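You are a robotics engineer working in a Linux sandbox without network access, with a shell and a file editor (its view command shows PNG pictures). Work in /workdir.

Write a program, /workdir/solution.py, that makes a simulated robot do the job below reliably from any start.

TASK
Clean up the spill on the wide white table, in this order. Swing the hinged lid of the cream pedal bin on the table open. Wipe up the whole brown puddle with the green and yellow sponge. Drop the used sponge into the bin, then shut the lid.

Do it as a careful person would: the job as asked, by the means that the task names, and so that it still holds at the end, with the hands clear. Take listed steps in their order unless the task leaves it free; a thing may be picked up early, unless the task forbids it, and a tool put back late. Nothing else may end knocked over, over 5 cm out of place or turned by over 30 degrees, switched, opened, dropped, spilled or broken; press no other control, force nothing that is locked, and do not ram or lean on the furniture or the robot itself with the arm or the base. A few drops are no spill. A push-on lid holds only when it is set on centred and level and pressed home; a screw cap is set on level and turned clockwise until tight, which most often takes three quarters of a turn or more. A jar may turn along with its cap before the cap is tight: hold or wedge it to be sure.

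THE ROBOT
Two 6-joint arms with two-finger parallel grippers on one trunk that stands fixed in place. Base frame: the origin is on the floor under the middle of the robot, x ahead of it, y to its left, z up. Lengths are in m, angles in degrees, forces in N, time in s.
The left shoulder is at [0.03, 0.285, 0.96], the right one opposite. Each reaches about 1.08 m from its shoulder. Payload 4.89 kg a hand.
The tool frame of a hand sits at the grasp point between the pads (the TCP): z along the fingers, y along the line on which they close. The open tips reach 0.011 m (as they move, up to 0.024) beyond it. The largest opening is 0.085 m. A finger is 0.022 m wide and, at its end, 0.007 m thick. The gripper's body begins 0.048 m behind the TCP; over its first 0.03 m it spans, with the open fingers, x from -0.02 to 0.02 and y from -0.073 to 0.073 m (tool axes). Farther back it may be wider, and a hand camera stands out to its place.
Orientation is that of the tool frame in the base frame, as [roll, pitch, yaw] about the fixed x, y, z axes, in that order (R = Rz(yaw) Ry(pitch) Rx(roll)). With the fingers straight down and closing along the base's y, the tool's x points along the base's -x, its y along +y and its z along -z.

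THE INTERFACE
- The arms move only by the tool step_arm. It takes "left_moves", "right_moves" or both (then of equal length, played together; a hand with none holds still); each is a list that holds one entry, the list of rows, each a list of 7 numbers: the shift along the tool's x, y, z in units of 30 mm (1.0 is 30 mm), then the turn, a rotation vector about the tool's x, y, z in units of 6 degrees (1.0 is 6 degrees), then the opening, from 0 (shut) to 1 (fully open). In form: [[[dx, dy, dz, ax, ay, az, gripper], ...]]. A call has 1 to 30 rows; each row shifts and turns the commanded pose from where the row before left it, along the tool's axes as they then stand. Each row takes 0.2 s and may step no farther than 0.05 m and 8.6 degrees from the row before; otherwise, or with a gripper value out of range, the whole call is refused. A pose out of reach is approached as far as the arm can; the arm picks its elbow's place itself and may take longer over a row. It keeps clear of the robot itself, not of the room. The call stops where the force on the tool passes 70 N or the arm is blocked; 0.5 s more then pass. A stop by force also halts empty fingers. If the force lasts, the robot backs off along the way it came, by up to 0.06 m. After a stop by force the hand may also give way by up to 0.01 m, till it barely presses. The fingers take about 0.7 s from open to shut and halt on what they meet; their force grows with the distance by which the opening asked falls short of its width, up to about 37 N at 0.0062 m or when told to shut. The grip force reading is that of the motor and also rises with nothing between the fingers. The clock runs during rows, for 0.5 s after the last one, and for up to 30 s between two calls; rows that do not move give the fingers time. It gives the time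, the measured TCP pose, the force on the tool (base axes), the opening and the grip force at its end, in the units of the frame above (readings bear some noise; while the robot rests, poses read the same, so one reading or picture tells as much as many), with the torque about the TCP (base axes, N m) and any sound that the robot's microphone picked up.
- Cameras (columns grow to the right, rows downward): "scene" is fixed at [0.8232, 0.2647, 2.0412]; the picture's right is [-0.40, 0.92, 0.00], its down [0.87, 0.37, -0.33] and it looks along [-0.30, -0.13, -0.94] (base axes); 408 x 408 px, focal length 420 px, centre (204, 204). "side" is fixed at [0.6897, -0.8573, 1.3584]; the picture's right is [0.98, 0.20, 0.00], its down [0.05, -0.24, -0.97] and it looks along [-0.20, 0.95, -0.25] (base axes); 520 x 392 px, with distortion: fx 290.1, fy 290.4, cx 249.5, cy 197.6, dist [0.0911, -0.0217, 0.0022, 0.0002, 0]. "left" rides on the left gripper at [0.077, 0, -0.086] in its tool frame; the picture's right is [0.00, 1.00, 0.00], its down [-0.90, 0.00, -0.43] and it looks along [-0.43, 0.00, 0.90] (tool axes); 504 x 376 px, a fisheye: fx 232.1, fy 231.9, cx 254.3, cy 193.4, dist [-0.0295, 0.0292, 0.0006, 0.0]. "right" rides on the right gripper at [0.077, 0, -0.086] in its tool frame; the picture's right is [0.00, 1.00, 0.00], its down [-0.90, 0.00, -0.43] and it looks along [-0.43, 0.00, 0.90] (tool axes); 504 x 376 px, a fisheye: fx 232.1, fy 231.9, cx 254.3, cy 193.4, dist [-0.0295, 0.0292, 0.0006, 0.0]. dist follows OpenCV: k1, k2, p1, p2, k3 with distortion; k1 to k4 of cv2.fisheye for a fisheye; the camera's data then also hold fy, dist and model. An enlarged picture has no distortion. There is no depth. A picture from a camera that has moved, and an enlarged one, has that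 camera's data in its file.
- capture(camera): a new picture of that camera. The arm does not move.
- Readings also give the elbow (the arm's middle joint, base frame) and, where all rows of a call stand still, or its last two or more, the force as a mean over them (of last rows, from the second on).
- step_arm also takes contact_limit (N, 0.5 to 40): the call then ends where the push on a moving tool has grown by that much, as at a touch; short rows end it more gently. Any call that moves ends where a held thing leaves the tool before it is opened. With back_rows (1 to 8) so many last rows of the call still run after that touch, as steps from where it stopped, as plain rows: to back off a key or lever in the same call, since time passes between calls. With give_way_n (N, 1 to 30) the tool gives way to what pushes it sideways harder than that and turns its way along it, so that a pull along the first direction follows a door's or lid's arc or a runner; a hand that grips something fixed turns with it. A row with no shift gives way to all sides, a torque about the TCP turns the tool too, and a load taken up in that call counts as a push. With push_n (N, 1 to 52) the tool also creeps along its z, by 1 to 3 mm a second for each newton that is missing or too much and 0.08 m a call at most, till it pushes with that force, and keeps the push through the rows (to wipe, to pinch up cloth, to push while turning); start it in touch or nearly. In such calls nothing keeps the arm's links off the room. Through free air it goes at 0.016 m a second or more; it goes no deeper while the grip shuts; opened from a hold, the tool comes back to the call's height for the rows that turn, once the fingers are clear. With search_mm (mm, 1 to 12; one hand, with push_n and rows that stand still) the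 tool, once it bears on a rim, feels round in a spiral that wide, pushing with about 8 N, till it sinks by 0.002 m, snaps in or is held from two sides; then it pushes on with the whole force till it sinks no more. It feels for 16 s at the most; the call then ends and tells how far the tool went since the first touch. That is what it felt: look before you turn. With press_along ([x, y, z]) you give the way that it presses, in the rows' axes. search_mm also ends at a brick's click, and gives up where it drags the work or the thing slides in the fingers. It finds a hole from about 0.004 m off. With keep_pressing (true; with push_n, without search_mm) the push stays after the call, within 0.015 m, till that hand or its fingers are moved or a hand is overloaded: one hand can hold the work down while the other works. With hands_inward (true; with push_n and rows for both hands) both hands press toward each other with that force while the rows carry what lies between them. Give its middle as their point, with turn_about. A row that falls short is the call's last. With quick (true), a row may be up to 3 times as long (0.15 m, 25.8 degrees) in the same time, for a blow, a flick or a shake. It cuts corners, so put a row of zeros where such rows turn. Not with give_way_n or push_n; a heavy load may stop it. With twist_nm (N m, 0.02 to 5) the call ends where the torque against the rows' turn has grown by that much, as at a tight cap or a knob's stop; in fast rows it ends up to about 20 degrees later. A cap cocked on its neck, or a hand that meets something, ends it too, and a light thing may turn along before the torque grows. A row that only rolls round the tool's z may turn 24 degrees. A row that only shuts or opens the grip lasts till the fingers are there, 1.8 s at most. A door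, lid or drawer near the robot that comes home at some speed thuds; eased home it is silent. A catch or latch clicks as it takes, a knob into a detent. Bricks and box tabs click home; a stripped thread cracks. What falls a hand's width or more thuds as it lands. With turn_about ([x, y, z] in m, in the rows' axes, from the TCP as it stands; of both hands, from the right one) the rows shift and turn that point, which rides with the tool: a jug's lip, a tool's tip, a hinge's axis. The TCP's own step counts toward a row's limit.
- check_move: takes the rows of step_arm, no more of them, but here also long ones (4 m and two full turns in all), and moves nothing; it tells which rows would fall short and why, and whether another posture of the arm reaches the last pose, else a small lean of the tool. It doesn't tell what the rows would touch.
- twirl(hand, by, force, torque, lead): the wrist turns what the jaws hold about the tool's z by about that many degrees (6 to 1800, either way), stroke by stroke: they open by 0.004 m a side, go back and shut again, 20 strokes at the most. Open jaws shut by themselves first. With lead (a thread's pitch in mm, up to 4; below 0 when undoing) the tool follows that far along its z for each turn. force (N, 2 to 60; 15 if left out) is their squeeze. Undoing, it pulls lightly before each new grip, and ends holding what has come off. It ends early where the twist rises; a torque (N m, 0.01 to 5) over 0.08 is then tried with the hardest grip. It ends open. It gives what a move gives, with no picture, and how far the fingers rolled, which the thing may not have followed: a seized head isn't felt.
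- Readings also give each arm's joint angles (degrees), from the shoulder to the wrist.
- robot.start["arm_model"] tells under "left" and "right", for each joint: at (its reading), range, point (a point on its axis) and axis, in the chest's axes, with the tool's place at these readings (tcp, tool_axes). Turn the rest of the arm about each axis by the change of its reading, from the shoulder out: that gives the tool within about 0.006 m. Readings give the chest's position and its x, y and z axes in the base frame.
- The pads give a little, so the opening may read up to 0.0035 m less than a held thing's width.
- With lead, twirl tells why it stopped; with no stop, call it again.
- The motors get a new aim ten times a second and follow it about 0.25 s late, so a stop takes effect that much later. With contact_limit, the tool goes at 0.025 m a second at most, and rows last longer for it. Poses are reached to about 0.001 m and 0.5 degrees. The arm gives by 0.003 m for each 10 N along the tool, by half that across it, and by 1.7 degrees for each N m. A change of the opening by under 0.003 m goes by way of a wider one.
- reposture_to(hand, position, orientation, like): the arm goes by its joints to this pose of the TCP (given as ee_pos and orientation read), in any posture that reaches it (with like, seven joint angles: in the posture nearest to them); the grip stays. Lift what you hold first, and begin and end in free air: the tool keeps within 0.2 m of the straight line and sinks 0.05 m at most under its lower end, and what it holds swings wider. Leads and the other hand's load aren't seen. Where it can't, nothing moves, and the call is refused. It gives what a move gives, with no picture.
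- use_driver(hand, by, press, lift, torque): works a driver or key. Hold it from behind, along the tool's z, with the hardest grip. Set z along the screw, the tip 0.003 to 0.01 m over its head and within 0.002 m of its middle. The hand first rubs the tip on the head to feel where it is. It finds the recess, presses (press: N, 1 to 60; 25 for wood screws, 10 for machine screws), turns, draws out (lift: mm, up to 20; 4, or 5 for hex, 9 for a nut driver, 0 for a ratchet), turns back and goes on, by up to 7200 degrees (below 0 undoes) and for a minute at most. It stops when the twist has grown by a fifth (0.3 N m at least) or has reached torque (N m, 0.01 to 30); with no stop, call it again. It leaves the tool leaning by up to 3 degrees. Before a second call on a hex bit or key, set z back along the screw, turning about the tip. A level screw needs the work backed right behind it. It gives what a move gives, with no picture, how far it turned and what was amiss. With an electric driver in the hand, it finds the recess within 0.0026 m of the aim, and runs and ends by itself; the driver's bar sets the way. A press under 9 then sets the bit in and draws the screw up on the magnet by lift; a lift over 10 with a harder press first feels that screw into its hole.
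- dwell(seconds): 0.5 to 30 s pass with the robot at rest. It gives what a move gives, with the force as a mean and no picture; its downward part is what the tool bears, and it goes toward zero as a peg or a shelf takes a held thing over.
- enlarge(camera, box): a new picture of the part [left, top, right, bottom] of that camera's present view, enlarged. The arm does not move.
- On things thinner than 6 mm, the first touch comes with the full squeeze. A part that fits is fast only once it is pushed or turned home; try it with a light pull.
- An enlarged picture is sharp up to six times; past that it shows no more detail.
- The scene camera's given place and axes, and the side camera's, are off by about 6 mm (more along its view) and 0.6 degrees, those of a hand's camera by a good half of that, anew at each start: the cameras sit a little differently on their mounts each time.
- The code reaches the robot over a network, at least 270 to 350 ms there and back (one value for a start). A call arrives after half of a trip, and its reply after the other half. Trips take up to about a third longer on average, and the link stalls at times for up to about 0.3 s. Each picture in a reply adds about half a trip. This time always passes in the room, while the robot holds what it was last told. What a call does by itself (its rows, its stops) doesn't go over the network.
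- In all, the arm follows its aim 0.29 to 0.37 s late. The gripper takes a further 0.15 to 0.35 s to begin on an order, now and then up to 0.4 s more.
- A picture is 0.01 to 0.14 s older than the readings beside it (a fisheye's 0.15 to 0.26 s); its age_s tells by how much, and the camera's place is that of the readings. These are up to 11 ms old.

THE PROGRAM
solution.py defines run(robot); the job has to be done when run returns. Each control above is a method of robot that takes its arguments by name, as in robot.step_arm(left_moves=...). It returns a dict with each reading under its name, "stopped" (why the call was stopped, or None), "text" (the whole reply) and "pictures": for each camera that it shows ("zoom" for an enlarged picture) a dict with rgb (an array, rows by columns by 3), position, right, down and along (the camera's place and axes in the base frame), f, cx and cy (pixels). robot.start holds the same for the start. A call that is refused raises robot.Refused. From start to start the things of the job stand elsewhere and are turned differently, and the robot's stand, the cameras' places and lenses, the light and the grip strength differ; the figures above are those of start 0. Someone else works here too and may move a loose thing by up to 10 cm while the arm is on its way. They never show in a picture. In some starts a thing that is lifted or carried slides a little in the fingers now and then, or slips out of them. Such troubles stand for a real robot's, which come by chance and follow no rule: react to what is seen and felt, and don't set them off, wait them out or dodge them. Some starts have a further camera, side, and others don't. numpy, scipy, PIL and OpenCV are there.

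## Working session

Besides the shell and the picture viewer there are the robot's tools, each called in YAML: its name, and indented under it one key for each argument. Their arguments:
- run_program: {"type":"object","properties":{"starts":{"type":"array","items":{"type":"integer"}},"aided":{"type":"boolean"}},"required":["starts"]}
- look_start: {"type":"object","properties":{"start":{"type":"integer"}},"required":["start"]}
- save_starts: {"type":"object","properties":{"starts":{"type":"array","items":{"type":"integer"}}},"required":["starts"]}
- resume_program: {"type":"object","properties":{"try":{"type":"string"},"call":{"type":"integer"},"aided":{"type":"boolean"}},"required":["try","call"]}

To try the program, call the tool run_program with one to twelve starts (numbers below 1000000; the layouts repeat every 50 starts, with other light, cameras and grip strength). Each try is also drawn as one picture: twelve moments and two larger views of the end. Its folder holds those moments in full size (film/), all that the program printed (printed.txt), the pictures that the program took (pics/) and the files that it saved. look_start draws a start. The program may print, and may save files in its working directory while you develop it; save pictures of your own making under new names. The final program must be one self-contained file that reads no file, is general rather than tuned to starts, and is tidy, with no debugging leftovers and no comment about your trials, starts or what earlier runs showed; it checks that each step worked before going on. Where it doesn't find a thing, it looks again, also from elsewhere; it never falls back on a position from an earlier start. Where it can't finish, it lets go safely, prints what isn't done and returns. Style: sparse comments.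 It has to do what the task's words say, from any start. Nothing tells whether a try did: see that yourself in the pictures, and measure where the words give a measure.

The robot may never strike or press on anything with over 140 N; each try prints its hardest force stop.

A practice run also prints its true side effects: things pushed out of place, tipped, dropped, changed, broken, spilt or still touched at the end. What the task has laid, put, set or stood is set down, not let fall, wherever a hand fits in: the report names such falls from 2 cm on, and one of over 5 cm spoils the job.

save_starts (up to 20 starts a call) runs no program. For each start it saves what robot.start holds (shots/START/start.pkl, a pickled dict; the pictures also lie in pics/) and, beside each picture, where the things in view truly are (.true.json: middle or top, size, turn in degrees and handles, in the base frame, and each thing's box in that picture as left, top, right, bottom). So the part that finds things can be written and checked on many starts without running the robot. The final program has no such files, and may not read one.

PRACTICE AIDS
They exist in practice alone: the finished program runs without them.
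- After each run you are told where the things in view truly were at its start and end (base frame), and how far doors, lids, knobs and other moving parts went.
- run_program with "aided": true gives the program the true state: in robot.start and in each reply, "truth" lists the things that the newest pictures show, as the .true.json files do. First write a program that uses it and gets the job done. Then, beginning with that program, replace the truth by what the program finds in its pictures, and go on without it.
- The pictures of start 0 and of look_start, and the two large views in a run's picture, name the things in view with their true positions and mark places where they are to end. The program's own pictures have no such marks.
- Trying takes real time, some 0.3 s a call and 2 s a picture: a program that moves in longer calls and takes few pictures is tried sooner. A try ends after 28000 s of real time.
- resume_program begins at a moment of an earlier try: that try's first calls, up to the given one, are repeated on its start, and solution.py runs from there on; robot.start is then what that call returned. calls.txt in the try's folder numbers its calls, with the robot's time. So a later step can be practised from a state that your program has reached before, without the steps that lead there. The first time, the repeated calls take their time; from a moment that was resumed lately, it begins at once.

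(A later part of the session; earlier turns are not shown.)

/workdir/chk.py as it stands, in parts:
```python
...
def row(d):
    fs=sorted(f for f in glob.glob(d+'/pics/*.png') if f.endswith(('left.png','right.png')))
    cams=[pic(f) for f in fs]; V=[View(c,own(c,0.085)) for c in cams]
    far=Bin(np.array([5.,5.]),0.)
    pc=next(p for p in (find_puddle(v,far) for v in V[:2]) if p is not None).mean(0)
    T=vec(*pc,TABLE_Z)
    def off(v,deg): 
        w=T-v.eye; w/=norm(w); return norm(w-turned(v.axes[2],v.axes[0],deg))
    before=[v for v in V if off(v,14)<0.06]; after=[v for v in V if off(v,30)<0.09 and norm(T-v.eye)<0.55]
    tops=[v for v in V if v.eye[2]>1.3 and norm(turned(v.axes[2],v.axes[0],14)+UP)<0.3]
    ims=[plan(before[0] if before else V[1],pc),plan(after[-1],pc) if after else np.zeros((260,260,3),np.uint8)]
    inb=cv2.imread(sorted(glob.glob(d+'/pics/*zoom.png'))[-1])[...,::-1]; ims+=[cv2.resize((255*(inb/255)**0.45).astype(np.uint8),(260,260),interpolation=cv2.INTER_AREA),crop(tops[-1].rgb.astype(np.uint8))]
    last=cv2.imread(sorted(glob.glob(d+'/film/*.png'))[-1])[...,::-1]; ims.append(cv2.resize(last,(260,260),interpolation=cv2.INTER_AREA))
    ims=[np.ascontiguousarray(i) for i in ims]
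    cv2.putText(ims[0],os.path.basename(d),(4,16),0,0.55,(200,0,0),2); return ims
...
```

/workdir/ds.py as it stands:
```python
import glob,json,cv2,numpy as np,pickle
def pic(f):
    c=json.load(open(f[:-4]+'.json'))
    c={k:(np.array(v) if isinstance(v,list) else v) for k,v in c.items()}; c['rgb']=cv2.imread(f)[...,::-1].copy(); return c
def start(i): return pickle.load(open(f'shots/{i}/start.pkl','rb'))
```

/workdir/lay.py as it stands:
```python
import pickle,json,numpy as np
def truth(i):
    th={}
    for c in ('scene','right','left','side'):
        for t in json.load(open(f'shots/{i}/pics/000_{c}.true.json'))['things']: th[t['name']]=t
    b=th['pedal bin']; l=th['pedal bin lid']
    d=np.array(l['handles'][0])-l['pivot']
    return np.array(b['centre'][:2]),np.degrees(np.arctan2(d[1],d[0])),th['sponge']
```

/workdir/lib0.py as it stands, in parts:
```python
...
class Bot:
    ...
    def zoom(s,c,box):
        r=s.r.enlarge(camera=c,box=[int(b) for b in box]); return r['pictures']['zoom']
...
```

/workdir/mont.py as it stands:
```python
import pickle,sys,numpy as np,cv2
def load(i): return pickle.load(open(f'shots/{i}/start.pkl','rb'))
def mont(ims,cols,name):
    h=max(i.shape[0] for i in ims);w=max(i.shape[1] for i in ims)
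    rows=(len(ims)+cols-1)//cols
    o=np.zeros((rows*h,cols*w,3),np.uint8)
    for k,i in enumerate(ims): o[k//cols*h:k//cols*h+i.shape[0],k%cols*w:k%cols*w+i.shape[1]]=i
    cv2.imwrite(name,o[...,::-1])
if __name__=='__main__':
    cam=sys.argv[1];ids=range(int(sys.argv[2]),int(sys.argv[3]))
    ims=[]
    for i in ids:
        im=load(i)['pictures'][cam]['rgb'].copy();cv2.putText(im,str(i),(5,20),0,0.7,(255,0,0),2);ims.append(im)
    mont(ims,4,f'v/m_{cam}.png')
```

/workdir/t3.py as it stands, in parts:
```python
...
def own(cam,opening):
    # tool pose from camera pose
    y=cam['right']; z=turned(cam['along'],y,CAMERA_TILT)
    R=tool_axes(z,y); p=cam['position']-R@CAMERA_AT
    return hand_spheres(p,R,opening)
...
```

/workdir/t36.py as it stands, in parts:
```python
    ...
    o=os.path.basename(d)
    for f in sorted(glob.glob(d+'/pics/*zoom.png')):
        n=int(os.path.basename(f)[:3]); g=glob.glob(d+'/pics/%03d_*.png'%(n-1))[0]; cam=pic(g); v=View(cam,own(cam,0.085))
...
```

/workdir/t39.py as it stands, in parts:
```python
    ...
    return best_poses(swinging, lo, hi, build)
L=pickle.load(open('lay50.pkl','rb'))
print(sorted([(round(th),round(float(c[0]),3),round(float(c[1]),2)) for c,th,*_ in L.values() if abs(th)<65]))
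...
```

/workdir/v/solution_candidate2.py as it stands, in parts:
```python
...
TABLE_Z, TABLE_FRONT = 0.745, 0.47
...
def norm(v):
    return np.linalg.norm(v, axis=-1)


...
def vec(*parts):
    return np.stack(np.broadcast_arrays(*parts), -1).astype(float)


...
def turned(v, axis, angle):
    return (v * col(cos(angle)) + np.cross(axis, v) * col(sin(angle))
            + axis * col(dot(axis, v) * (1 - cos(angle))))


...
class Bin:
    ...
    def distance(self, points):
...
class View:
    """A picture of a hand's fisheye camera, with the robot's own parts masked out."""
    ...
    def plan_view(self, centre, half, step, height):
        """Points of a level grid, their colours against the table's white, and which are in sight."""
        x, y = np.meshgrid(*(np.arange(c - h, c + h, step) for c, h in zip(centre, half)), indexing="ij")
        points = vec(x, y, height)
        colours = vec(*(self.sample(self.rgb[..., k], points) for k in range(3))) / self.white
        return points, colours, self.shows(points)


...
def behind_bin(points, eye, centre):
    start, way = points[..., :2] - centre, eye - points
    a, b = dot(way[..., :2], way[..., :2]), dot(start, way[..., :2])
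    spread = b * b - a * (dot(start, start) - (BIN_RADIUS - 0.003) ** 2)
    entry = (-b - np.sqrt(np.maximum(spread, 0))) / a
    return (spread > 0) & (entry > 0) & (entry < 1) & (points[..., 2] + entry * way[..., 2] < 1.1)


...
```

run_program:
  starts: [20040,21141,22242,23343,24444,25545,26646,27747,28848,29949]

```text
start 20040: the program ran to its end; ended at 281 s after 86 calls; force stops 0; side effects: none; picture: runs/037_start20040/film.png
truly, at the start (base frame, m): pedal bin lid middle [0.598, 0.385, 1.108], turned to -0.0 degrees (shut 0.0, open 94.0); sponge middle [0.884, -0.288, 0.761]; pedal bin middle [0.598, 0.384, 0.917], turned -173.0 degrees
truly, at the end (base frame, m): pedal bin lid middle [0.598, 0.385, 1.108], turned to -0.0 degrees (shut 0.0, open 94.0); sponge middle [0.623, 0.387, 0.785]; pedal bin middle [0.598, 0.384, 0.917], turned -173.0 degrees
truly, parts that move: pedal bin lid turns from 0 (shut) to 94 (open) degrees: -0 at the start, -0 to 90 on the way, -0 at the end; pedal turns from 0 (shut) to 6 (open) degrees: -0 at the start, -0 to -0 on the way, -0 at the end; ultraviolet torch button slides from 0 (shut) to 2 (open) mm: -0 at the start, -0 to -0 on the way, -0 at the end; jet lighter trigger slides from 0 (shut) to 2 (open) mm: -0 at the start, -0 to -0 on the way, -0 at the end
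Finished.

start 21141: the program ran to its end; ended at 287 s after 81 calls; force stops 0; side effects: none; picture: runs/037_start21141/film.png
truly, at the start (base frame, m): pedal bin lid middle [0.63, 0.292, 1.108], turned to -0.0 degrees (shut 0.0, open 94.0); sponge middle [0.739, -0.394, 0.761]; pedal bin middle [0.63, 0.293, 0.917], turned -12.0 degrees
truly, at the end (base frame, m): pedal bin lid middle [0.63, 0.292, 1.108], turned to -0.0 degrees (shut 0.0, open 94.0); sponge middle [0.639, 0.336, 0.785]; pedal bin middle [0.63, 0.293, 0.917], turned -12.0 degrees
truly, parts that move: pedal bin lid turns from 0 (shut) to 94 (open) degrees: -0 at the start, -0 to 90.2 on the way, -0 at the end; ultraviolet torch button slides from 0 (shut) to 2 (open) mm: -0 at the start, -0 to -0 on the way, -0 at the end; pedal turns from 0 (shut) to 6 (open) degrees: -0 at the start, -0 to -0 on the way, -0 at the end; jet lighter trigger slides from 0 (shut) to 2 (open) mm: -0 at the start, -0 to -0 on the way, -0 at the end
Finished.

start 22242: the program ran to its end; ended at 216 s after 65 calls; force stops 0; side effects: none; picture: runs/037_start22242/film.png
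truly, at the start (base frame, m): pedal bin lid middle [0.639, 0.361, 1.108], turned to -0.0 degrees (shut 0.0, open 94.0); sponge middle [0.535, -0.234, 0.761]; pedal bin middle [0.639, 0.362, 0.917], turned 15.0 degrees
truly, at the end (base frame, m): pedal bin lid middle [0.639, 0.361, 1.108], turned to -0.0 degrees (shut 0.0, open 94.0); sponge middle [0.676, 0.355, 0.785]; pedal bin middle [0.639, 0.362, 0.917], turned 15.0 degrees
truly, parts that move: pedal bin lid turns from 0 (shut) to 94 (open) degrees: -0 at the start, -0 to 90.3 on the way, -0 at the end; pedal turns from 0 (shut) to 6 (open) degrees: -0 at the start, -0 to -0 on the way, -0 at the end; jet lighter trigger slides from 0 (shut) to 2 (open) mm: -0 at the start, -0 to -0 on the way, -0 at the end
Finished.

start 23343: the program ran to its end; ended at 224 s after 68 calls; force stops 0; side effects: none; picture: runs/037_start23343/film.png
truly, at the start (base frame, m): pedal bin lid middle [0.634, 0.22, 1.108], turned to -0.0 degrees (shut 0.0, open 94.0); sponge middle [0.728, -0.256, 0.761]; pedal bin middle [0.633, 0.22, 0.917], turned 107.0 degrees
truly, at the end (base frame, m): pedal bin lid middle [0.634, 0.22, 1.108], turned to -0.0 degrees (shut 0.0, open 94.0); sponge middle [0.615, 0.256, 0.785]; pedal bin middle [0.633, 0.22, 0.917], turned 107.0 degrees
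truly, parts that move: pedal bin lid turns from 0 (shut) to 94 (open) degrees: -0 at the start, -0 to 90.1 on the way, -0 at the end; pedal turns from 0 (shut) to 6 (open) degrees: -0 at the start, -0 to -0 on the way, -0 at the end; ultraviolet torch button slides from 0 (shut) to 2 (open) mm: -0 at the start, -0 to -0 on the way, -0 at the end; jet lighter trigger slides from 0 (shut) to 2 (open) mm: -0 at the start, -0 to -0 on the way, -0 at the end
Finished.

start 24444: the program ran to its end; ended at 227 s after 68 calls; force stops 0; side effects: none; picture: runs/037_start24444/film.png
truly, at the start (base frame, m): pedal bin lid middle [0.617, 0.283, 1.108], turned to -0.0 degrees (shut 0.0, open 94.0); sponge middle [0.605, -0.384, 0.761]; pedal bin middle [0.617, 0.282, 0.917], turned -165.0 degrees
truly, at the end (base frame, m): pedal bin lid middle [0.617, 0.283, 1.108], turned to -0.0 degrees (shut 0.0, open 94.0); sponge middle [0.617, 0.287, 0.785]; pedal bin middle [0.617, 0.282, 0.917], turned -165.0 degrees
truly, parts that move: pedal bin lid turns from 0 (shut) to 94 (open) degrees: -0 at the start, -0 to 90.6 on the way, -0 at the end; pedal turns from 0 (shut) to 6 (open) degrees: -0 at the start, -0 to -0 on the way, -0 at the end; ultraviolet torch button slides from 0 (shut) to 2 (open) mm: -0 at the start, -0 to -0 on the way, -0 at the end; jet lighter trigger slides from 0 (shut) to 2 (open) mm: -0 at the start, -0 to -0 on the way, -0 at the end
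Finished.

start 25545: the program ran to its end; ended at 285 s after 87 calls; force stops 0; side effects: none; picture: runs/037_start25545/film.png
truly, at the start (base frame, m): pedal bin lid middle [0.626, 0.48, 1.108], turned to -0.0 degrees (shut 0.0, open 94.0); sponge middle [0.702, -0.405, 0.761]; pedal bin middle [0.625, 0.48, 0.917], turned 95.0 degrees
truly, at the end (base frame, m): pedal bin lid middle [0.626, 0.48, 1.108], turned to -0.0 degrees (shut 0.0, open 94.0); sponge middle [0.607, 0.451, 0.785]; pedal bin middle [0.625, 0.48, 0.917], turned 95.0 degrees
truly, parts that move: pedal bin lid turns from 0 (shut) to 94 (open) degrees: -0 at the start, -0 to 89.7 on the way, -0 at the end; pedal turns from 0 (shut) to 6 (open) degrees: -0 at the start, -0 to -0 on the way, -0 at the end; ultraviolet torch button slides from 0 (shut) to 2 (open) mm: -0 at the start, -0 to -0 on the way, -0 at the end; jet lighter trigger slides from 0 (shut) to 2 (open) mm: -0 at the start, -0 to -0 on the way, -0 at the end
Finished.

start 26646: the program ran to its end; ended at 251 s after 72 calls; force stops 0; side effects: none; picture: runs/037_start26646/film.png
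truly, at the start (base frame, m): pedal bin lid middle [0.643, 0.128, 1.108], turned to -0.0 degrees (shut 0.0, open 94.0); sponge middle [0.645, -0.405, 0.761]; pedal bin middle [0.644, 0.128, 0.917], turned -90.0 degrees
truly, at the end (base frame, m): pedal bin lid middle [0.643, 0.128, 1.108], turned to -0.0 degrees (shut 0.0, open 94.0); sponge middle [0.625, 0.12, 0.785]; pedal bin middle [0.644, 0.128, 0.917], turned -90.0 degrees
truly, parts that move: pedal bin lid turns from 0 (shut) to 94 (open) degrees: -0 at the start, -0 to 89.8 on the way, -0 at the end; pedal turns from 0 (shut) to 6 (open) degrees: -0 at the start, -0 to -0 on the way, -0 at the end; jet lighter trigger slides from 0 (shut) to 2 (open) mm: -0 at the start, -0 to -0 on the way, -0 at the end; ultraviolet torch button slides from 0 (shut) to 2 (open) mm: -0 at the start, -0 to -0 on the way, -0 at the end
Finished.

start 27747: the program ran to its end; ended at 234 s after 68 calls; force stops 0; side effects: none; picture: runs/037_start27747/film.png
truly, at the start (base frame, m): pedal bin lid middle [0.59, 0.252, 1.108], turned to -0.0 degrees (shut 0.0, open 94.0); sponge middle [0.686, -0.457, 0.761]; pedal bin middle [0.59, 0.251, 0.917], turned -174.0 degrees
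truly, at the end (base frame, m): pedal bin lid middle [0.59, 0.252, 1.108], turned to -0.0 degrees (shut 0.0, open 94.0); sponge middle [0.608, 0.265, 0.785]; pedal bin middle [0.59, 0.251, 0.917], turned -174.0 degrees
truly, parts that move: pedal bin lid turns from 0 (shut) to 94 (open) degrees: -0 at the start, -0 to 90.2 on the way, -0 at the end; pedal turns from 0 (shut) to 6 (open) degrees: -0 at the start, -0 to -0 on the way, -0 at the end; ultraviolet torch button slides from 0 (shut) to 2 (open) mm: -0 at the start, -0 to -0 on the way, -0 at the end; jet lighter trigger slides from 0 (shut) to 2 (open) mm: -0 at the start, -0 to -0 on the way, -0 at the end
Finished.

start 28848: the program ran to its end; ended at 230 s after 70 calls; force stops 0; side effects: none; picture: runs/037_start28848/film.png
truly, at the start (base frame, m): pedal bin lid middle [0.618, 0.093, 1.108], turned to -0.0 degrees (shut 0.0, open 94.0); sponge middle [0.535, -0.283, 0.761]; pedal bin middle [0.619, 0.093, 0.917], turned -74.0 degrees
truly, at the end (base frame, m): pedal bin lid middle [0.618, 0.093, 1.108], turned to -0.0 degrees (shut 0.0, open 94.0); sponge middle [0.62, 0.072, 0.785]; pedal bin middle [0.619, 0.093, 0.917], turned -74.0 degrees
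truly, parts that move: pedal bin lid turns from 0 (shut) to 94 (open) degrees: -0 at the start, -0 to 90.1 on the way, -0 at the end; pedal turns from 0 (shut) to 6 (open) degrees: -0 at the start, -0 to -0 on the way, -0 at the end; jet lighter trigger slides from 0 (shut) to 2 (open) mm: -0 at the start, -0 to -0 on the way, -0 at the end
Finished.

start 29949: the program ran to its end; ended at 255 s after 72 calls; force stops 0; side effects: none; picture: runs/037_start29949/film.png
truly, at the start (base frame, m): pedal bin lid middle [0.655, 0.347, 1.108], turned to -0.0 degrees (shut 0.0, open 94.0); sponge middle [0.638, -0.442, 0.761]; pedal bin middle [0.655, 0.348, 0.917], turned -16.0 degrees
truly, at the end (base frame, m): pedal bin lid middle [0.655, 0.347, 1.108], turned to -0.0 degrees (shut 0.0, open 94.0); sponge middle [0.695, 0.383, 0.785]; pedal bin middle [0.655, 0.348, 0.917], turned -16.0 degrees
truly, parts that move: pedal bin lid turns from 0 (shut) to 94 (open) degrees: -0 at the start, -0 to 90.1 on the way, -0 at the end; pedal turns from 0 (shut) to 6 (open) degrees: -0 at the start, -0 to -0 on the way, -0 at the end; jet lighter trigger slides from 0 (shut) to 2 (open) mm: -0 at the start, -0 to -0 on the way, -0 at the end; ultraviolet torch button slides from 0 (shut) to 2 (open) mm: -0 at the start, -0 to -0 on the way, -0 at the end
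Finished.
```

```bash
cd /workdir; cat > chk2.py <<'E'
"""Compact sheet (before, after, in the bin, lid) and the strongest brown tint left at the puddle's place."""
from t3 import *
import sys,os,pickle
L=pickle.load(open('lay50.pkl','rb')); N=170
def plan(v,c,half=0.11):
    P,C,seen=v.plan_view(c,(half,half),0.001,TABLE_Z); return P,C,seen
def tile(im): return np.ascontiguousarray(cv2.resize(np.clip(im,0,255).astype(np.uint8),(N,N),interpolation=cv2.INTER_AREA))
def row(d):
    s=int(d.split('start')[-1]); c,th,_,_,pud=L[s%50]; pc=pud.mean(0); T=vec(*pc,TABLE_Z)
    fs=sorted(f for f in glob.glob(d+'/pics/*.png') if f.endswith(('left.png','right.png')))
    V=[View(cam,own(cam,0.085)) for cam in map(pic,fs)]
    def off(v,deg):
        w=T-v.eye; w/=norm(w); return norm(w-turned(v.axes[2],v.axes[0],deg))
    before=[v for v in V if off(v,14)<0.07 and norm(T-v.eye)<0.55]; after=[v for v in V if off(v,30)<0.1 and norm(T-v.eye)<0.55]
    ims=[];m=[]
    for v in (before[0] if before else V[1],after[-1]):
        P,C,seen=plan(v,pc); C2=cv2.GaussianBlur(C,(0,0),1.5); t=(C2[...,0]-C2[...,2])/np.maximum(C2[...,0],.05)
        area=(norm(P[...,:2]-pc)<0.075)&seen&(Bin(c,th).distance(P)>0.004)&~behind_bin(P,v.eye,c)
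        m.append('max %.2f area>0.15: %.1f cm2'%(t[area].max(),(t[area]>0.15).sum()/100)); ims.append(tile(C[::-1,::-1]*200))
    print(s,'before',m[0],'| after',m[1])
    z=cv2.imread(sorted(glob.glob(d+'/pics/*zoom.png'))[-1])[...,::-1]
    ims+=[tile(255*(z/255)**0.45),tile(V[-1].rgb[:330,87:417])]
    cv2.putText(ims[0],str(s),(4,14),0,0.5,(200,0,0),1); return ims
mont(sum([row(d) for d in sys.argv[1:]],[]),8,'v/m.png')
E
python3 chk2.py runs/037_*
```

```text
20040 before max 0.50 area>0.15: 83.9 cm2 | after max 0.01 area>0.15: 0.0 cm2
21141 before max 0.55 area>0.15: 86.0 cm2 | after max 0.02 area>0.15: 0.0 cm2
22242 before max 0.56 area>0.15: 82.8 cm2 | after max 0.04 area>0.15: 0.0 cm2
23343 before max 0.52 area>0.15: 86.3 cm2 | after max 0.02 area>0.15: 0.0 cm2
24444 before max 0.53 area>0.15: 86.7 cm2 | after max 0.02 area>0.15: 0.0 cm2
25545 before max 0.56 area>0.15: 81.5 cm2 | after max 0.03 area>0.15: 0.0 cm2
26646 before max 0.57 area>0.15: 94.1 cm2 | after max 0.04 area>0.15: 0.0 cm2
27747 before max 0.51 area>0.15: 88.1 cm2 | after max 0.02 area>0.15: 0.0 cm2
28848 before max 0.51 area>0.15: 84.0 cm2 | after max 0.01 area>0.15: 0.0 cm2
29949 before max 0.52 area>0.15: 81.9 cm2 | after max 0.01 area>0.15: 0.0 cm2
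```

View /workdir/v/m.png

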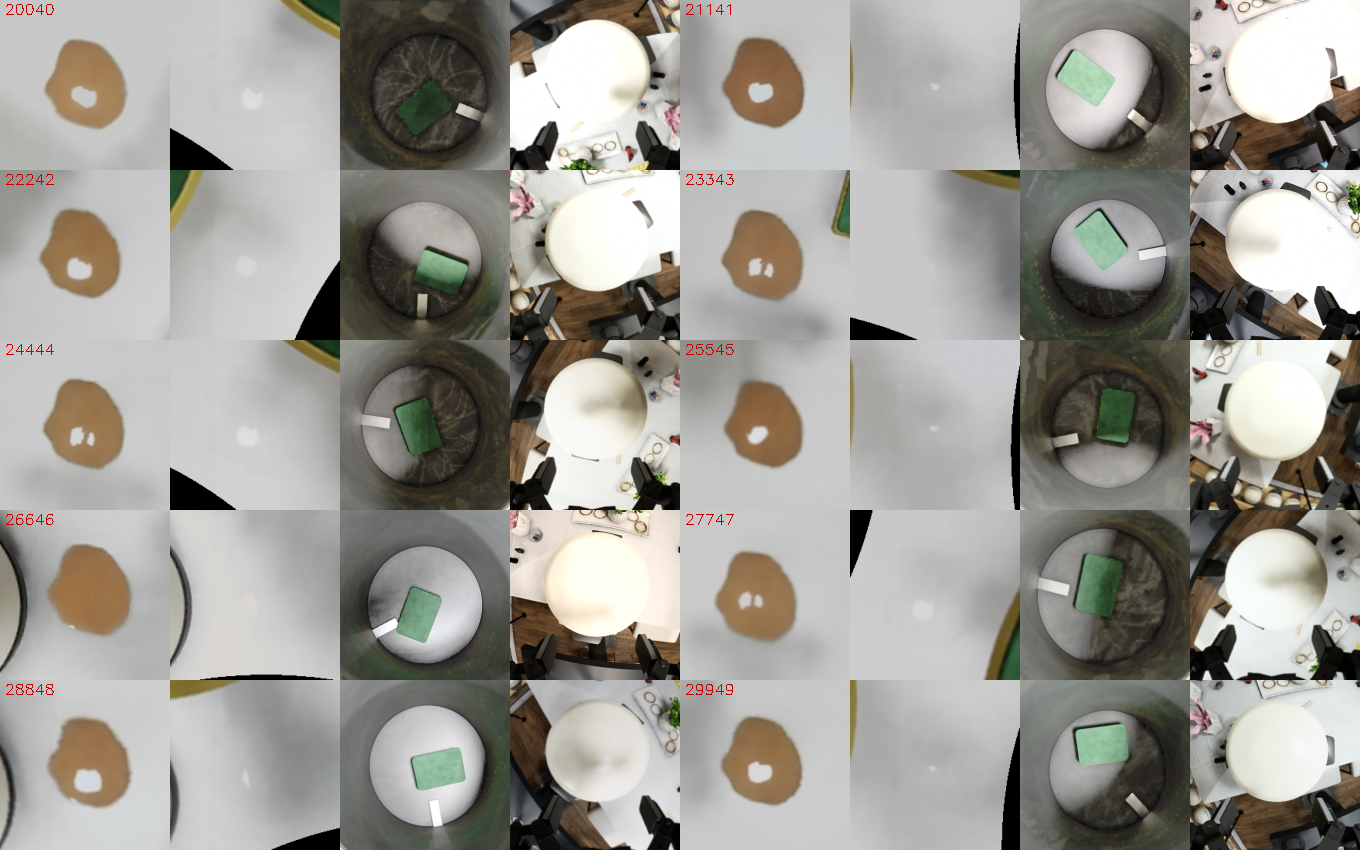

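run_program:
  starts: [310000,321151,332302,343453,354604,365755,376906,388057,399208,410359]

```text
start 310000: the program ran to its end; ended at 232 s after 68 calls; force stops 0; side effects: none; picture: runs/038_start310000/film.png
truly, at the start (base frame, m): pedal bin lid middle [0.655, 0.166, 1.108], turned to -0.0 degrees (shut 0.0, open 94.0); sponge middle [0.555, -0.182, 0.761]; pedal bin middle [0.655, 0.165, 0.917], turned -159.0 degrees
truly, at the end (base frame, m): pedal bin lid middle [0.655, 0.166, 1.108], turned to -0.0 degrees (shut 0.0, open 94.0); sponge middle [0.718, 0.169, 0.785]; pedal bin middle [0.655, 0.165, 0.917], turned -159.0 degrees
truly, parts that move: pedal bin lid turns from 0 (shut) to 94 (open) degrees: -0 at the start, -0 to 90 on the way, -0 at the end; pedal turns from 0 (shut) to 6 (open) degrees: -0 at the start, -0 to -0 on the way, -0 at the end; jet lighter trigger slides from 0 (shut) to 2 (open) mm: -0 at the start, -0 to -0 on the way, -0 at the end
Finished.

start 321151: the program ran to its end; ended at 249 s after 77 calls; force stops 0; side effects: none; picture: runs/038_start321151/film.png
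truly, at the start (base frame, m): pedal bin lid middle [0.619, 0.185, 1.108], turned to -0.0 degrees (shut 0.0, open 94.0); sponge middle [0.746, -0.47, 0.761]; pedal bin middle [0.619, 0.186, 0.917], turned -1.0 degrees
truly, at the end (base frame, m): pedal bin lid middle [0.619, 0.185, 1.108], turned to -0.0 degrees (shut 0.0, open 94.0); sponge middle [0.663, 0.221, 0.785]; pedal bin middle [0.619, 0.186, 0.917], turned -1.0 degrees
truly, parts that move: pedal bin lid turns from 0 (shut) to 94 (open) degrees: -0 at the start, -0 to 90.1 on the way, -0 at the end; pedal turns from 0 (shut) to 6 (open) degrees: -0 at the start, -0 to -0 on the way, -0 at the end; jet lighter trigger slides from 0 (shut) to 2 (open) mm: -0 at the start, -0 to -0 on the way, -0 at the end
Finished.

start 332302: the program ran to its end; ended at 228 s after 68 calls; force stops 0; side effects: none; picture: runs/038_start332302/film.png
truly, at the start (base frame, m): pedal bin lid middle [0.621, 0.27, 1.108], turned to -0.0 degrees (shut 0.0, open 94.0); sponge middle [0.738, -0.282, 0.761]; pedal bin middle [0.621, 0.269, 0.917], turned -152.0 degrees
truly, at the end (base frame, m): pedal bin lid middle [0.621, 0.27, 1.108], turned to -0.0 degrees (shut 0.0, open 94.0); sponge middle [0.635, 0.268, 0.785]; pedal bin middle [0.621, 0.269, 0.917], turned -152.0 degrees
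truly, parts that move: pedal bin lid turns from 0 (shut) to 94 (open) degrees: -0 at the start, -0 to 90.5 on the way, -0 at the end; pedal turns from 0 (shut) to 6 (open) degrees: -0 at the start, -0 to -0 on the way, -0 at the end; ultraviolet torch button slides from 0 (shut) to 2 (open) mm: -0 at the start, -0 to -0 on the way, -0 at the end; jet lighter trigger slides from 0 (shut) to 2 (open) mm: -0 at the start, -0 to -0 on the way, -0 at the end
Finished.

start 343453: the program ran to its end; ended at 287 s after 76 calls; force stops 0; side effects: none; picture: runs/038_start343453/film.png
truly, at the start (base frame, m): pedal bin lid middle [0.657, 0.205, 1.108], turned to -0.0 degrees (shut 0.0, open 94.0); sponge middle [0.551, -0.443, 0.761]; pedal bin middle [0.657, 0.206, 0.917], turned 11.0 degrees
truly, at the end (base frame, m): pedal bin lid middle [0.657, 0.205, 1.108], turned to -0.0 degrees (shut 0.0, open 94.0); sponge middle [0.675, 0.231, 0.785]; pedal bin middle [0.657, 0.206, 0.917], turned 10.0 degrees
truly, parts that move: pedal bin lid turns from 0 (shut) to 94 (open) degrees: -0 at the start, -0 to 89.7 on the way, -0 at the end; pedal turns from 0 (shut) to 6 (open) degrees: -0 at the start, -0 to -0 on the way, -0 at the end; jet lighter trigger slides from 0 (shut) to 2 (open) mm: -0 at the start, -0 to -0 on the way, -0 at the end; ultraviolet torch button slides from 0 (shut) to 2 (open) mm: -0 at the start, -0 to -0 on the way, -0 at the end
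Finished.

start 354604: the program ran to its end; ended at 241 s after 71 calls; force stops 0; side effects: none; picture: runs/038_start354604/film.png
truly, at the start (base frame, m): pedal bin lid middle [0.637, 0.373, 1.108], turned to -0.0 degrees (shut 0.0, open 94.0); sponge middle [0.855, -0.173, 0.761]; pedal bin middle [0.638, 0.373, 0.917], turned -67.0 degrees
truly, at the end (base frame, m): pedal bin lid middle [0.637, 0.373, 1.108], turned to -0.0 degrees (shut 0.0, open 94.0); sponge middle [0.631, 0.465, 0.816]; pedal bin middle [0.638, 0.373, 0.917], turned -67.0 degrees
truly, parts that move: pedal bin lid turns from 0 (shut) to 94 (open) degrees: -0 at the start, -0 to 89.8 on the way, -0 at the end; pedal turns from 0 (shut) to 6 (open) degrees: -0 at the start, -0 to -0 on the way, -0 at the end; jet lighter trigger slides from 0 (shut) to 2 (open) mm: -0 at the start, -0 to -0 on the way, -0 at the end; ultraviolet torch button slides from 0 (shut) to 2 (open) mm: -0 at the start, -0 to -0 on the way, -0 at the end
Finished.

start 365755: the program ran to its end; ended at 262 s after 74 calls; force stops 0; side effects: none; picture: runs/038_start365755/film.png
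truly, at the start (base frame, m): pedal bin lid middle [0.616, 0.347, 1.108], turned to -0.0 degrees (shut 0.0, open 94.0); sponge middle [0.523, -0.332, 0.761]; pedal bin middle [0.616, 0.348, 0.917], turned 16.0 degrees
truly, at the end (base frame, m): pedal bin lid middle [0.616, 0.347, 1.108], turned to -0.0 degrees (shut 0.0, open 94.0); sponge middle [0.618, 0.369, 0.785]; pedal bin middle [0.616, 0.348, 0.917], turned 16.0 degrees
truly, parts that move: pedal bin lid turns from 0 (shut) to 94 (open) degrees: -0 at the start, -0 to 90.2 on the way, -0 at the end; pedal turns from 0 (shut) to 6 (open) degrees: -0 at the start, -0 to -0 on the way, -0 at the end; jet lighter trigger slides from 0 (shut) to 2 (open) mm: -0 at the start, -0 to -0 on the way, -0 at the end; ultraviolet torch button slides from 0 (shut) to 2 (open) mm: -0 at the start, -0 to -0 on the way, -0 at the end
Finished.

start 376906: the program ran to its end; ended at 230 s after 66 calls; force stops 0; side effects: none; picture: runs/038_start376906/film.png
truly, at the start (base frame, m): pedal bin lid middle [0.632, 0.235, 1.108], turned to -0.0 degrees (shut 0.0, open 94.0); sponge middle [0.72, -0.221, 0.761]; pedal bin middle [0.632, 0.234, 0.917], turned 172.0 degrees
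truly, at the end (base frame, m): pedal bin lid middle [0.632, 0.235, 1.108], turned to -0.0 degrees (shut 0.0, open 94.0); sponge middle [0.635, 0.242, 0.785]; pedal bin middle [0.632, 0.234, 0.917], turned 172.0 degrees
truly, parts that move: pedal bin lid turns from 0 (shut) to 94 (open) degrees: -0 at the start, -0 to 90 on the way, -0 at the end; pedal turns from 0 (shut) to 6 (open) degrees: -0 at the start, -0 to -0 on the way, -0 at the end; ultraviolet torch button slides from 0 (shut) to 2 (open) mm: -0 at the start, -0 to -0 on the way, -0 at the end; jet lighter trigger slides from 0 (shut) to 2 (open) mm: -0 at the start, -0 to -0 on the way, -0 at the end
Finished.

start 388057: the program ran to its end; ended at 235 s after 68 calls; force stops 0; side effects: none; picture: runs/038_start388057/film.png
truly, at the start (base frame, m): pedal bin lid middle [0.679, 0.198, 1.108], turned to -0.0 degrees (shut 0.0, open 94.0); sponge middle [0.735, -0.269, 0.761]; pedal bin middle [0.679, 0.197, 0.917], turned 172.0 degrees
truly, at the end (base frame, m): pedal bin lid middle [0.679, 0.198, 1.108], turned to -0.0 degrees (shut 0.0, open 94.0); sponge middle [0.68, 0.204, 0.785]; pedal bin middle [0.679, 0.197, 0.917], turned 172.0 degrees
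truly, parts that move: pedal bin lid turns from 0 (shut) to 94 (open) degrees: -0 at the start, -0 to 90.2 on the way, -0 at the end; pedal turns from 0 (shut) to 6 (open) degrees: -0 at the start, -0 to -0 on the way, -0 at the end; ultraviolet torch button slides from 0 (shut) to 2 (open) mm: -0 at the start, -0 to -0 on the way, -0 at the end; jet lighter trigger slides from 0 (shut) to 2 (open) mm: -0 at the start, -0 to -0 on the way, -0 at the end
Finished.

start 399208: the program ran to its end; ended at 260 s after 70 calls; force stops 0; side effects: none; picture: runs/038_start399208/film.png
truly, at the start (base frame, m): pedal bin lid middle [0.61, 0.419, 1.108], turned to -0.0 degrees (shut 0.0, open 94.0); sponge middle [0.712, -0.608, 0.761]; pedal bin middle [0.61, 0.42, 0.917], turned 2.0 degrees
truly, at the end (base frame, m): pedal bin lid middle [0.61, 0.419, 1.108], turned to -0.0 degrees (shut 0.0, open 94.0); sponge middle [0.607, 0.477, 0.785]; pedal bin middle [0.61, 0.42, 0.917], turned 2.0 degrees
truly, parts that move: pedal bin lid turns from 0 (shut) to 94 (open) degrees: -0 at the start, -0 to 90.2 on the way, -0 at the end; pedal turns from 0 (shut) to 6 (open) degrees: -0 at the start, -0 to -0 on the way, -0 at the end; jet lighter trigger slides from 0 (shut) to 2 (open) mm: -0 at the start, -0 to -0 on the way, -0 at the end; ultraviolet torch button slides from 0 (shut) to 2 (open) mm: -0 at the start, -0 to -0 on the way, -0 at the end
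Finished.

start 410359: the program ran to its end; ended at 285 s after 85 calls; force stops 0; side effects: none; picture: runs/038_start410359/film.png
truly, at the start (base frame, m): pedal bin lid middle [0.61, 0.452, 1.108], turned to -0.0 degrees (shut 0.0, open 94.0); sponge middle [0.873, -0.256, 0.761]; pedal bin middle [0.61, 0.451, 0.917], turned -179.0 degrees
truly, at the end (base frame, m): pedal bin lid middle [0.61, 0.452, 1.108], turned to -0.0 degrees (shut 0.0, open 94.0); sponge middle [0.537, 0.473, 0.803]; pedal bin middle [0.61, 0.451, 0.917], turned -179.0 degrees
truly, parts that move: pedal bin lid turns from 0 (shut) to 94 (open) degrees: -0 at the start, -0 to 90.1 on the way, -0 at the end; pedal turns from 0 (shut) to 6 (open) degrees: -0 at the start, -0 to -0 on the way, -0 at the end; ultraviolet torch button slides from 0 (shut) to 2 (open) mm: -0 at the start, -0 to -0 on the way, -0 at the end; jet lighter trigger slides from 0 (shut) to 2 (open) mm: -0 at the start, -0 to -0 on the way, -0 at the end
Finished.
```

```bash
cd /workdir; python3 chk2.py runs/038_* | sed -E 's/area>0.15: //g'
```

```text
310000 before max 0.51 94.3 cm2 | after max 0.02 0.0 cm2
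321151 before max 0.52 82.0 cm2 | after max 0.01 0.0 cm2
332302 before max 0.55 87.7 cm2 | after max 0.03 0.0 cm2
343453 before max 0.52 84.1 cm2 | after max 0.01 0.0 cm2
354604 before max 0.54 87.2 cm2 | after max 0.01 0.0 cm2
365755 before max 0.57 85.8 cm2 | after max 0.01 0.0 cm2
376906 before max 0.45 77.0 cm2 | after max 0.01 0.0 cm2
388057 before max 0.54 86.5 cm2 | after max 0.02 0.0 cm2
399208 before max 0.54 80.8 cm2 | after max 0.04 0.0 cm2
410359 before max 0.57 92.9 cm2 | after max 0.00 0.0 cm2
```

View /workdir/v/m.png

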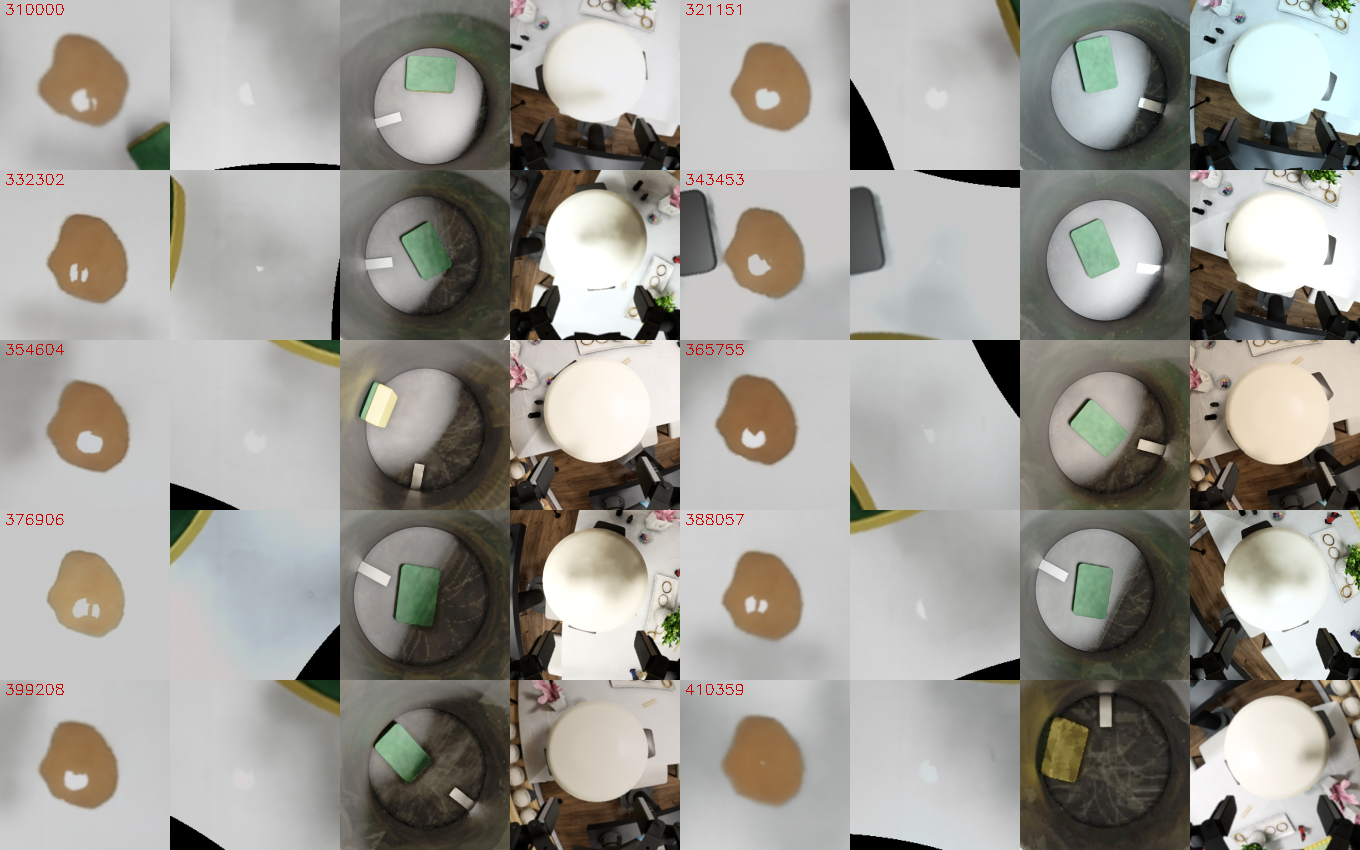

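run_program:
  starts: [421510,432661,443812,454963,466114,477265,488416,499567,510718,521869]

```text
start 421510: the program ran to its end; ended at 271 s after 73 calls; force stops 0; side effects: none; picture: runs/039_start421510/film.png
truly, at the start (base frame, m): pedal bin lid middle [0.644, 0.163, 1.108], turned to -0.0 degrees (shut 0.0, open 94.0); sponge middle [0.595, -0.413, 0.761]; pedal bin middle [0.645, 0.162, 0.917], turned -122.0 degrees
truly, at the end (base frame, m): pedal bin lid middle [0.644, 0.163, 1.108], turned to -0.0 degrees (shut 0.0, open 94.0); sponge middle [0.612, 0.139, 0.785]; pedal bin middle [0.645, 0.162, 0.917], turned -122.0 degrees
truly, parts that move: pedal bin lid turns from 0 (shut) to 94 (open) degrees: -0 at the start, -0 to 89.9 on the way, -0 at the end; pedal turns from 0 (shut) to 6 (open) degrees: -0 at the start, -0 to -0 on the way, -0 at the end; ultraviolet torch button slides from 0 (shut) to 2 (open) mm: -0 at the start, -0 to -0 on the way, -0 at the end
Finished.

start 432661: the program ran to its end; ended at 257 s after 70 calls; force stops 0; side effects: none; picture: runs/039_start432661/film.png
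truly, at the start (base frame, m): pedal bin lid middle [0.64, 0.378, 1.108], turned to -0.0 degrees (shut 0.0, open 94.0); sponge middle [0.739, -0.292, 0.761]; pedal bin middle [0.64, 0.379, 0.917], turned 18.0 degrees
truly, at the end (base frame, m): pedal bin lid middle [0.64, 0.378, 1.108], turned to -0.0 degrees (shut 0.0, open 94.0); sponge middle [0.673, 0.438, 0.785]; pedal bin middle [0.64, 0.379, 0.917], turned 18.0 degrees
truly, parts that move: pedal bin lid turns from 0 (shut) to 94 (open) degrees: -0 at the start, -0 to 89.9 on the way, -0 at the end; pedal turns from 0 (shut) to 6 (open) degrees: -0 at the start, -0 to -0 on the way, -0 at the end; jet lighter trigger slides from 0 (shut) to 2 (open) mm: -0 at the start, -0 to -0 on the way, -0 at the end; ultraviolet torch button slides from 0 (shut) to 2 (open) mm: -0 at the start, -0 to -0 on the way, -0 at the end
Finished.

start 443812: the program ran to its end; ended at 264 s after 75 calls; force stops 0; side effects: none; picture: runs/039_start443812/film.png
truly, at the start (base frame, m): pedal bin lid middle [0.631, 0.216, 1.108], turned to -0.0 degrees (shut 0.0, open 94.0); sponge middle [0.685, -0.299, 0.761]; pedal bin middle [0.631, 0.217, 0.917], turned 8.0 degrees
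truly, at the end (base frame, m): pedal bin lid middle [0.631, 0.216, 1.108], turned to -0.0 degrees (shut 0.0, open 94.0); sponge middle [0.663, 0.234, 0.785]; pedal bin middle [0.631, 0.217, 0.917], turned 8.0 degrees
truly, parts that move: pedal bin lid turns from 0 (shut) to 94 (open) degrees: -0 at the start, -0 to 89.5 on the way, -0 at the end; pedal turns from 0 (shut) to 6 (open) degrees: -0 at the start, -0 to -0 on the way, -0 at the end; jet lighter trigger slides from 0 (shut) to 2 (open) mm: -0 at the start, -0 to -0 on the way, -0 at the end
Finished.

start 454963: the program ran to its end; ended at 243 s after 70 calls; force stops 0; side effects: none; picture: runs/039_start454963/film.png
truly, at the start (base frame, m): pedal bin lid middle [0.616, 0.265, 1.108], turned to -0.0 degrees (shut 0.0, open 94.0); sponge middle [0.699, -0.366, 0.761]; pedal bin middle [0.616, 0.266, 0.917], turned 3.0 degrees
truly, at the end (base frame, m): pedal bin lid middle [0.616, 0.265, 1.108], turned to -0.0 degrees (shut 0.0, open 94.0); sponge middle [0.617, 0.274, 0.785]; pedal bin middle [0.616, 0.266, 0.917], turned 3.0 degrees
truly, parts that move: pedal bin lid turns from 0 (shut) to 94 (open) degrees: -0 at the start, -0 to 90.3 on the way, -0 at the end; pedal turns from 0 (shut) to 6 (open) degrees: -0 at the start, -0 to -0 on the way, -0 at the end; jet lighter trigger slides from 0 (shut) to 2 (open) mm: -0 at the start, -0 to -0 on the way, -0 at the end
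Finished.

start 466114: the program ran to its end; ended at 238 s after 69 calls; force stops 0; side effects: none; picture: runs/039_start466114/film.png
truly, at the start (base frame, m): pedal bin lid middle [0.626, 0.196, 1.108], turned to -0.0 degrees (shut 0.0, open 94.0); sponge middle [0.648, -0.281, 0.761]; pedal bin middle [0.627, 0.197, 0.917], turned -41.0 degrees
truly, at the end (base frame, m): pedal bin lid middle [0.626, 0.196, 1.108], turned to -0.0 degrees (shut 0.0, open 94.0); sponge middle [0.645, 0.23, 0.785]; pedal bin middle [0.627, 0.197, 0.917], turned -41.0 degrees
truly, parts that move: pedal bin lid turns from 0 (shut) to 94 (open) degrees: -0 at the start, -0 to 89.8 on the way, -0 at the end; pedal turns from 0 (shut) to 6 (open) degrees: -0 at the start, -0 to -0 on the way, -0 at the end; jet lighter trigger slides from 0 (shut) to 2 (open) mm: -0 at the start, -0 to -0 on the way, -0 at the end
Finished.

start 477265: the program ran to its end; ended at 236 s after 68 calls; force stops 0; side effects: none; picture: runs/039_start477265/film.png
truly, at the start (base frame, m): pedal bin lid middle [0.612, 0.327, 1.108], turned to -0.0 degrees (shut 0.0, open 94.0); sponge middle [0.75, -0.139, 0.761]; pedal bin middle [0.611, 0.327, 0.917], turned 98.0 degrees
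truly, at the end (base frame, m): pedal bin lid middle [0.612, 0.327, 1.108], turned to -0.0 degrees (shut 0.0, open 94.0); sponge middle [0.603, 0.351, 0.785]; pedal bin middle [0.611, 0.327, 0.917], turned 98.0 degrees
truly, parts that move: pedal bin lid turns from 0 (shut) to 94 (open) degrees: -0 at the start, -0 to 89.8 on the way, -0 at the end; pedal turns from 0 (shut) to 6 (open) degrees: -0 at the start, -0 to -0 on the way, -0 at the end; jet lighter trigger slides from 0 (shut) to 2 (open) mm: -0 at the start, -0 to -0 on the way, -0 at the end; ultraviolet torch button slides from 0 (shut) to 2 (open) mm: -0 at the start, -0 to -0 on the way, -0 at the end
Finished.

start 488416: the program ran to its end; ended at 269 s after 72 calls; force stops 0; side effects: none; picture: runs/039_start488416/film.png
truly, at the start (base frame, m): pedal bin lid middle [0.627, 0.267, 1.108], turned to -0.0 degrees (shut 0.0, open 94.0); sponge middle [0.837, -0.322, 0.761]; pedal bin middle [0.626, 0.268, 0.917], turned 59.0 degrees
truly, at the end (base frame, m): pedal bin lid middle [0.627, 0.267, 1.108], turned to -0.0 degrees (shut 0.0, open 94.0); sponge middle [0.632, 0.296, 0.785]; pedal bin middle [0.626, 0.268, 0.917], turned 59.0 degrees
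truly, parts that move: pedal bin lid turns from 0 (shut) to 94 (open) degrees: -0 at the start, -0 to 89.9 on the way, -0 at the end; pedal turns from 0 (shut) to 6 (open) degrees: -0 at the start, -0 to -0 on the way, -0 at the end; jet lighter trigger slides from 0 (shut) to 2 (open) mm: -0 at the start, -0 to -0 on the way, -0 at the end
Finished.

start 499567: the program ran to its end; ended at 269 s after 75 calls; force stops 0; side effects: none; picture: runs/039_start499567/film.png
truly, at the start (base frame, m): pedal bin lid middle [0.59, 0.315, 1.108], turned to -0.0 degrees (shut 0.0, open 94.0); sponge middle [0.538, -0.268, 0.761]; pedal bin middle [0.59, 0.316, 0.917], turned 12.0 degrees
truly, at the end (base frame, m): pedal bin lid middle [0.59, 0.315, 1.108], turned to -0.0 degrees (shut 0.0, open 94.0); sponge middle [0.598, 0.355, 0.785]; pedal bin middle [0.59, 0.316, 0.917], turned 12.0 degrees
truly, parts that move: pedal bin lid turns from 0 (shut) to 94 (open) degrees: -0 at the start, -0 to 90 on the way, -0 at the end; pedal turns from 0 (shut) to 6 (open) degrees: -0 at the start, -0 to -0 on the way, -0 at the end; jet lighter trigger slides from 0 (shut) to 2 (open) mm: -0 at the start, -0 to -0 on the way, -0 at the end; ultraviolet torch button slides from 0 (shut) to 2 (open) mm: -0 at the start, -0 to -0 on the way, -0 at the end
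Finished.

start 510718: the program ran to its end; ended at 255 s after 71 calls; force stops 0; side effects: none; picture: runs/039_start510718/film.png
truly, at the start (base frame, m): pedal bin lid middle [0.621, 0.355, 1.108], turned to -0.0 degrees (shut 0.0, open 94.0); sponge middle [0.819, -0.141, 0.761]; pedal bin middle [0.621, 0.356, 0.917], turned 1.0 degrees
truly, at the end (base frame, m): pedal bin lid middle [0.621, 0.355, 1.108], turned to -0.0 degrees (shut 0.0, open 94.0); sponge middle [0.624, 0.408, 0.785]; pedal bin middle [0.621, 0.356, 0.917], turned 1.0 degrees
truly, parts that move: pedal bin lid turns from 0 (shut) to 94 (open) degrees: -0 at the start, -0 to 90.3 on the way, -0 at the end; pedal turns from 0 (shut) to 6 (open) degrees: -0 at the start, -0 to -0 on the way, -0 at the end; jet lighter trigger slides from 0 (shut) to 2 (open) mm: -0 at the start, -0 to -0 on the way, -0 at the end; ultraviolet torch button slides from 0 (shut) to 2 (open) mm: -0 at the start, -0 to -0 on the way, -0 at the end
Finished.

start 521869: the program ran to its end; ended at 237 s after 70 calls; force stops 0; side effects: none; picture: runs/039_start521869/film.png
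truly, at the start (base frame, m): pedal bin lid middle [0.613, 0.337, 1.108], turned to -0.0 degrees (shut 0.0, open 94.0); sponge middle [0.831, -0.385, 0.761]; pedal bin middle [0.612, 0.336, 0.917], turned 132.0 degrees
truly, at the end (base frame, m): pedal bin lid middle [0.613, 0.337, 1.108], turned to -0.0 degrees (shut 0.0, open 94.0); sponge middle [0.619, 0.378, 0.785]; pedal bin middle [0.612, 0.336, 0.917], turned 132.0 degrees
truly, parts that move: pedal bin lid turns from 0 (shut) to 94 (open) degrees: -0 at the start, -0 to 89.5 on the way, -0 at the end; pedal turns from 0 (shut) to 6 (open) degrees: -0 at the start, -0 to -0 on the way, -0 at the end; ultraviolet torch button slides from 0 (shut) to 2 (open) mm: -0 at the start, -0 to -0 on the way, -0 at the end; jet lighter trigger slides from 0 (shut) to 2 (open) mm: -0 at the start, -0 to -0 on the way, -0 at the end
Finished.
```

```bash
cd /workdir; python3 chk2.py runs/039_* | sed -E 's/area>0.15: //g'
```

```text
421510 before max 0.53 88.4 cm2 | after max 0.01 0.0 cm2
432661 before max 0.55 82.9 cm2 | after max 0.01 0.0 cm2
443812 before max 0.54 88.5 cm2 | after max 0.03 0.0 cm2
454963 before max 0.54 83.5 cm2 | after max 0.01 0.0 cm2
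466114 before max 0.53 88.8 cm2 | after max 0.05 0.0 cm2
477265 before max 0.51 98.3 cm2 | after max 0.01 0.0 cm2
488416 before max 0.58 91.8 cm2 | after max 0.01 0.0 cm2
499567 before max 0.46 82.9 cm2 | after max -0.00 0.0 cm2
510718 before max 0.55 85.9 cm2 | after max 0.01 0.0 cm2
521869 before max 0.58 91.0 cm2 | after max 0.02 0.0 cm2
```

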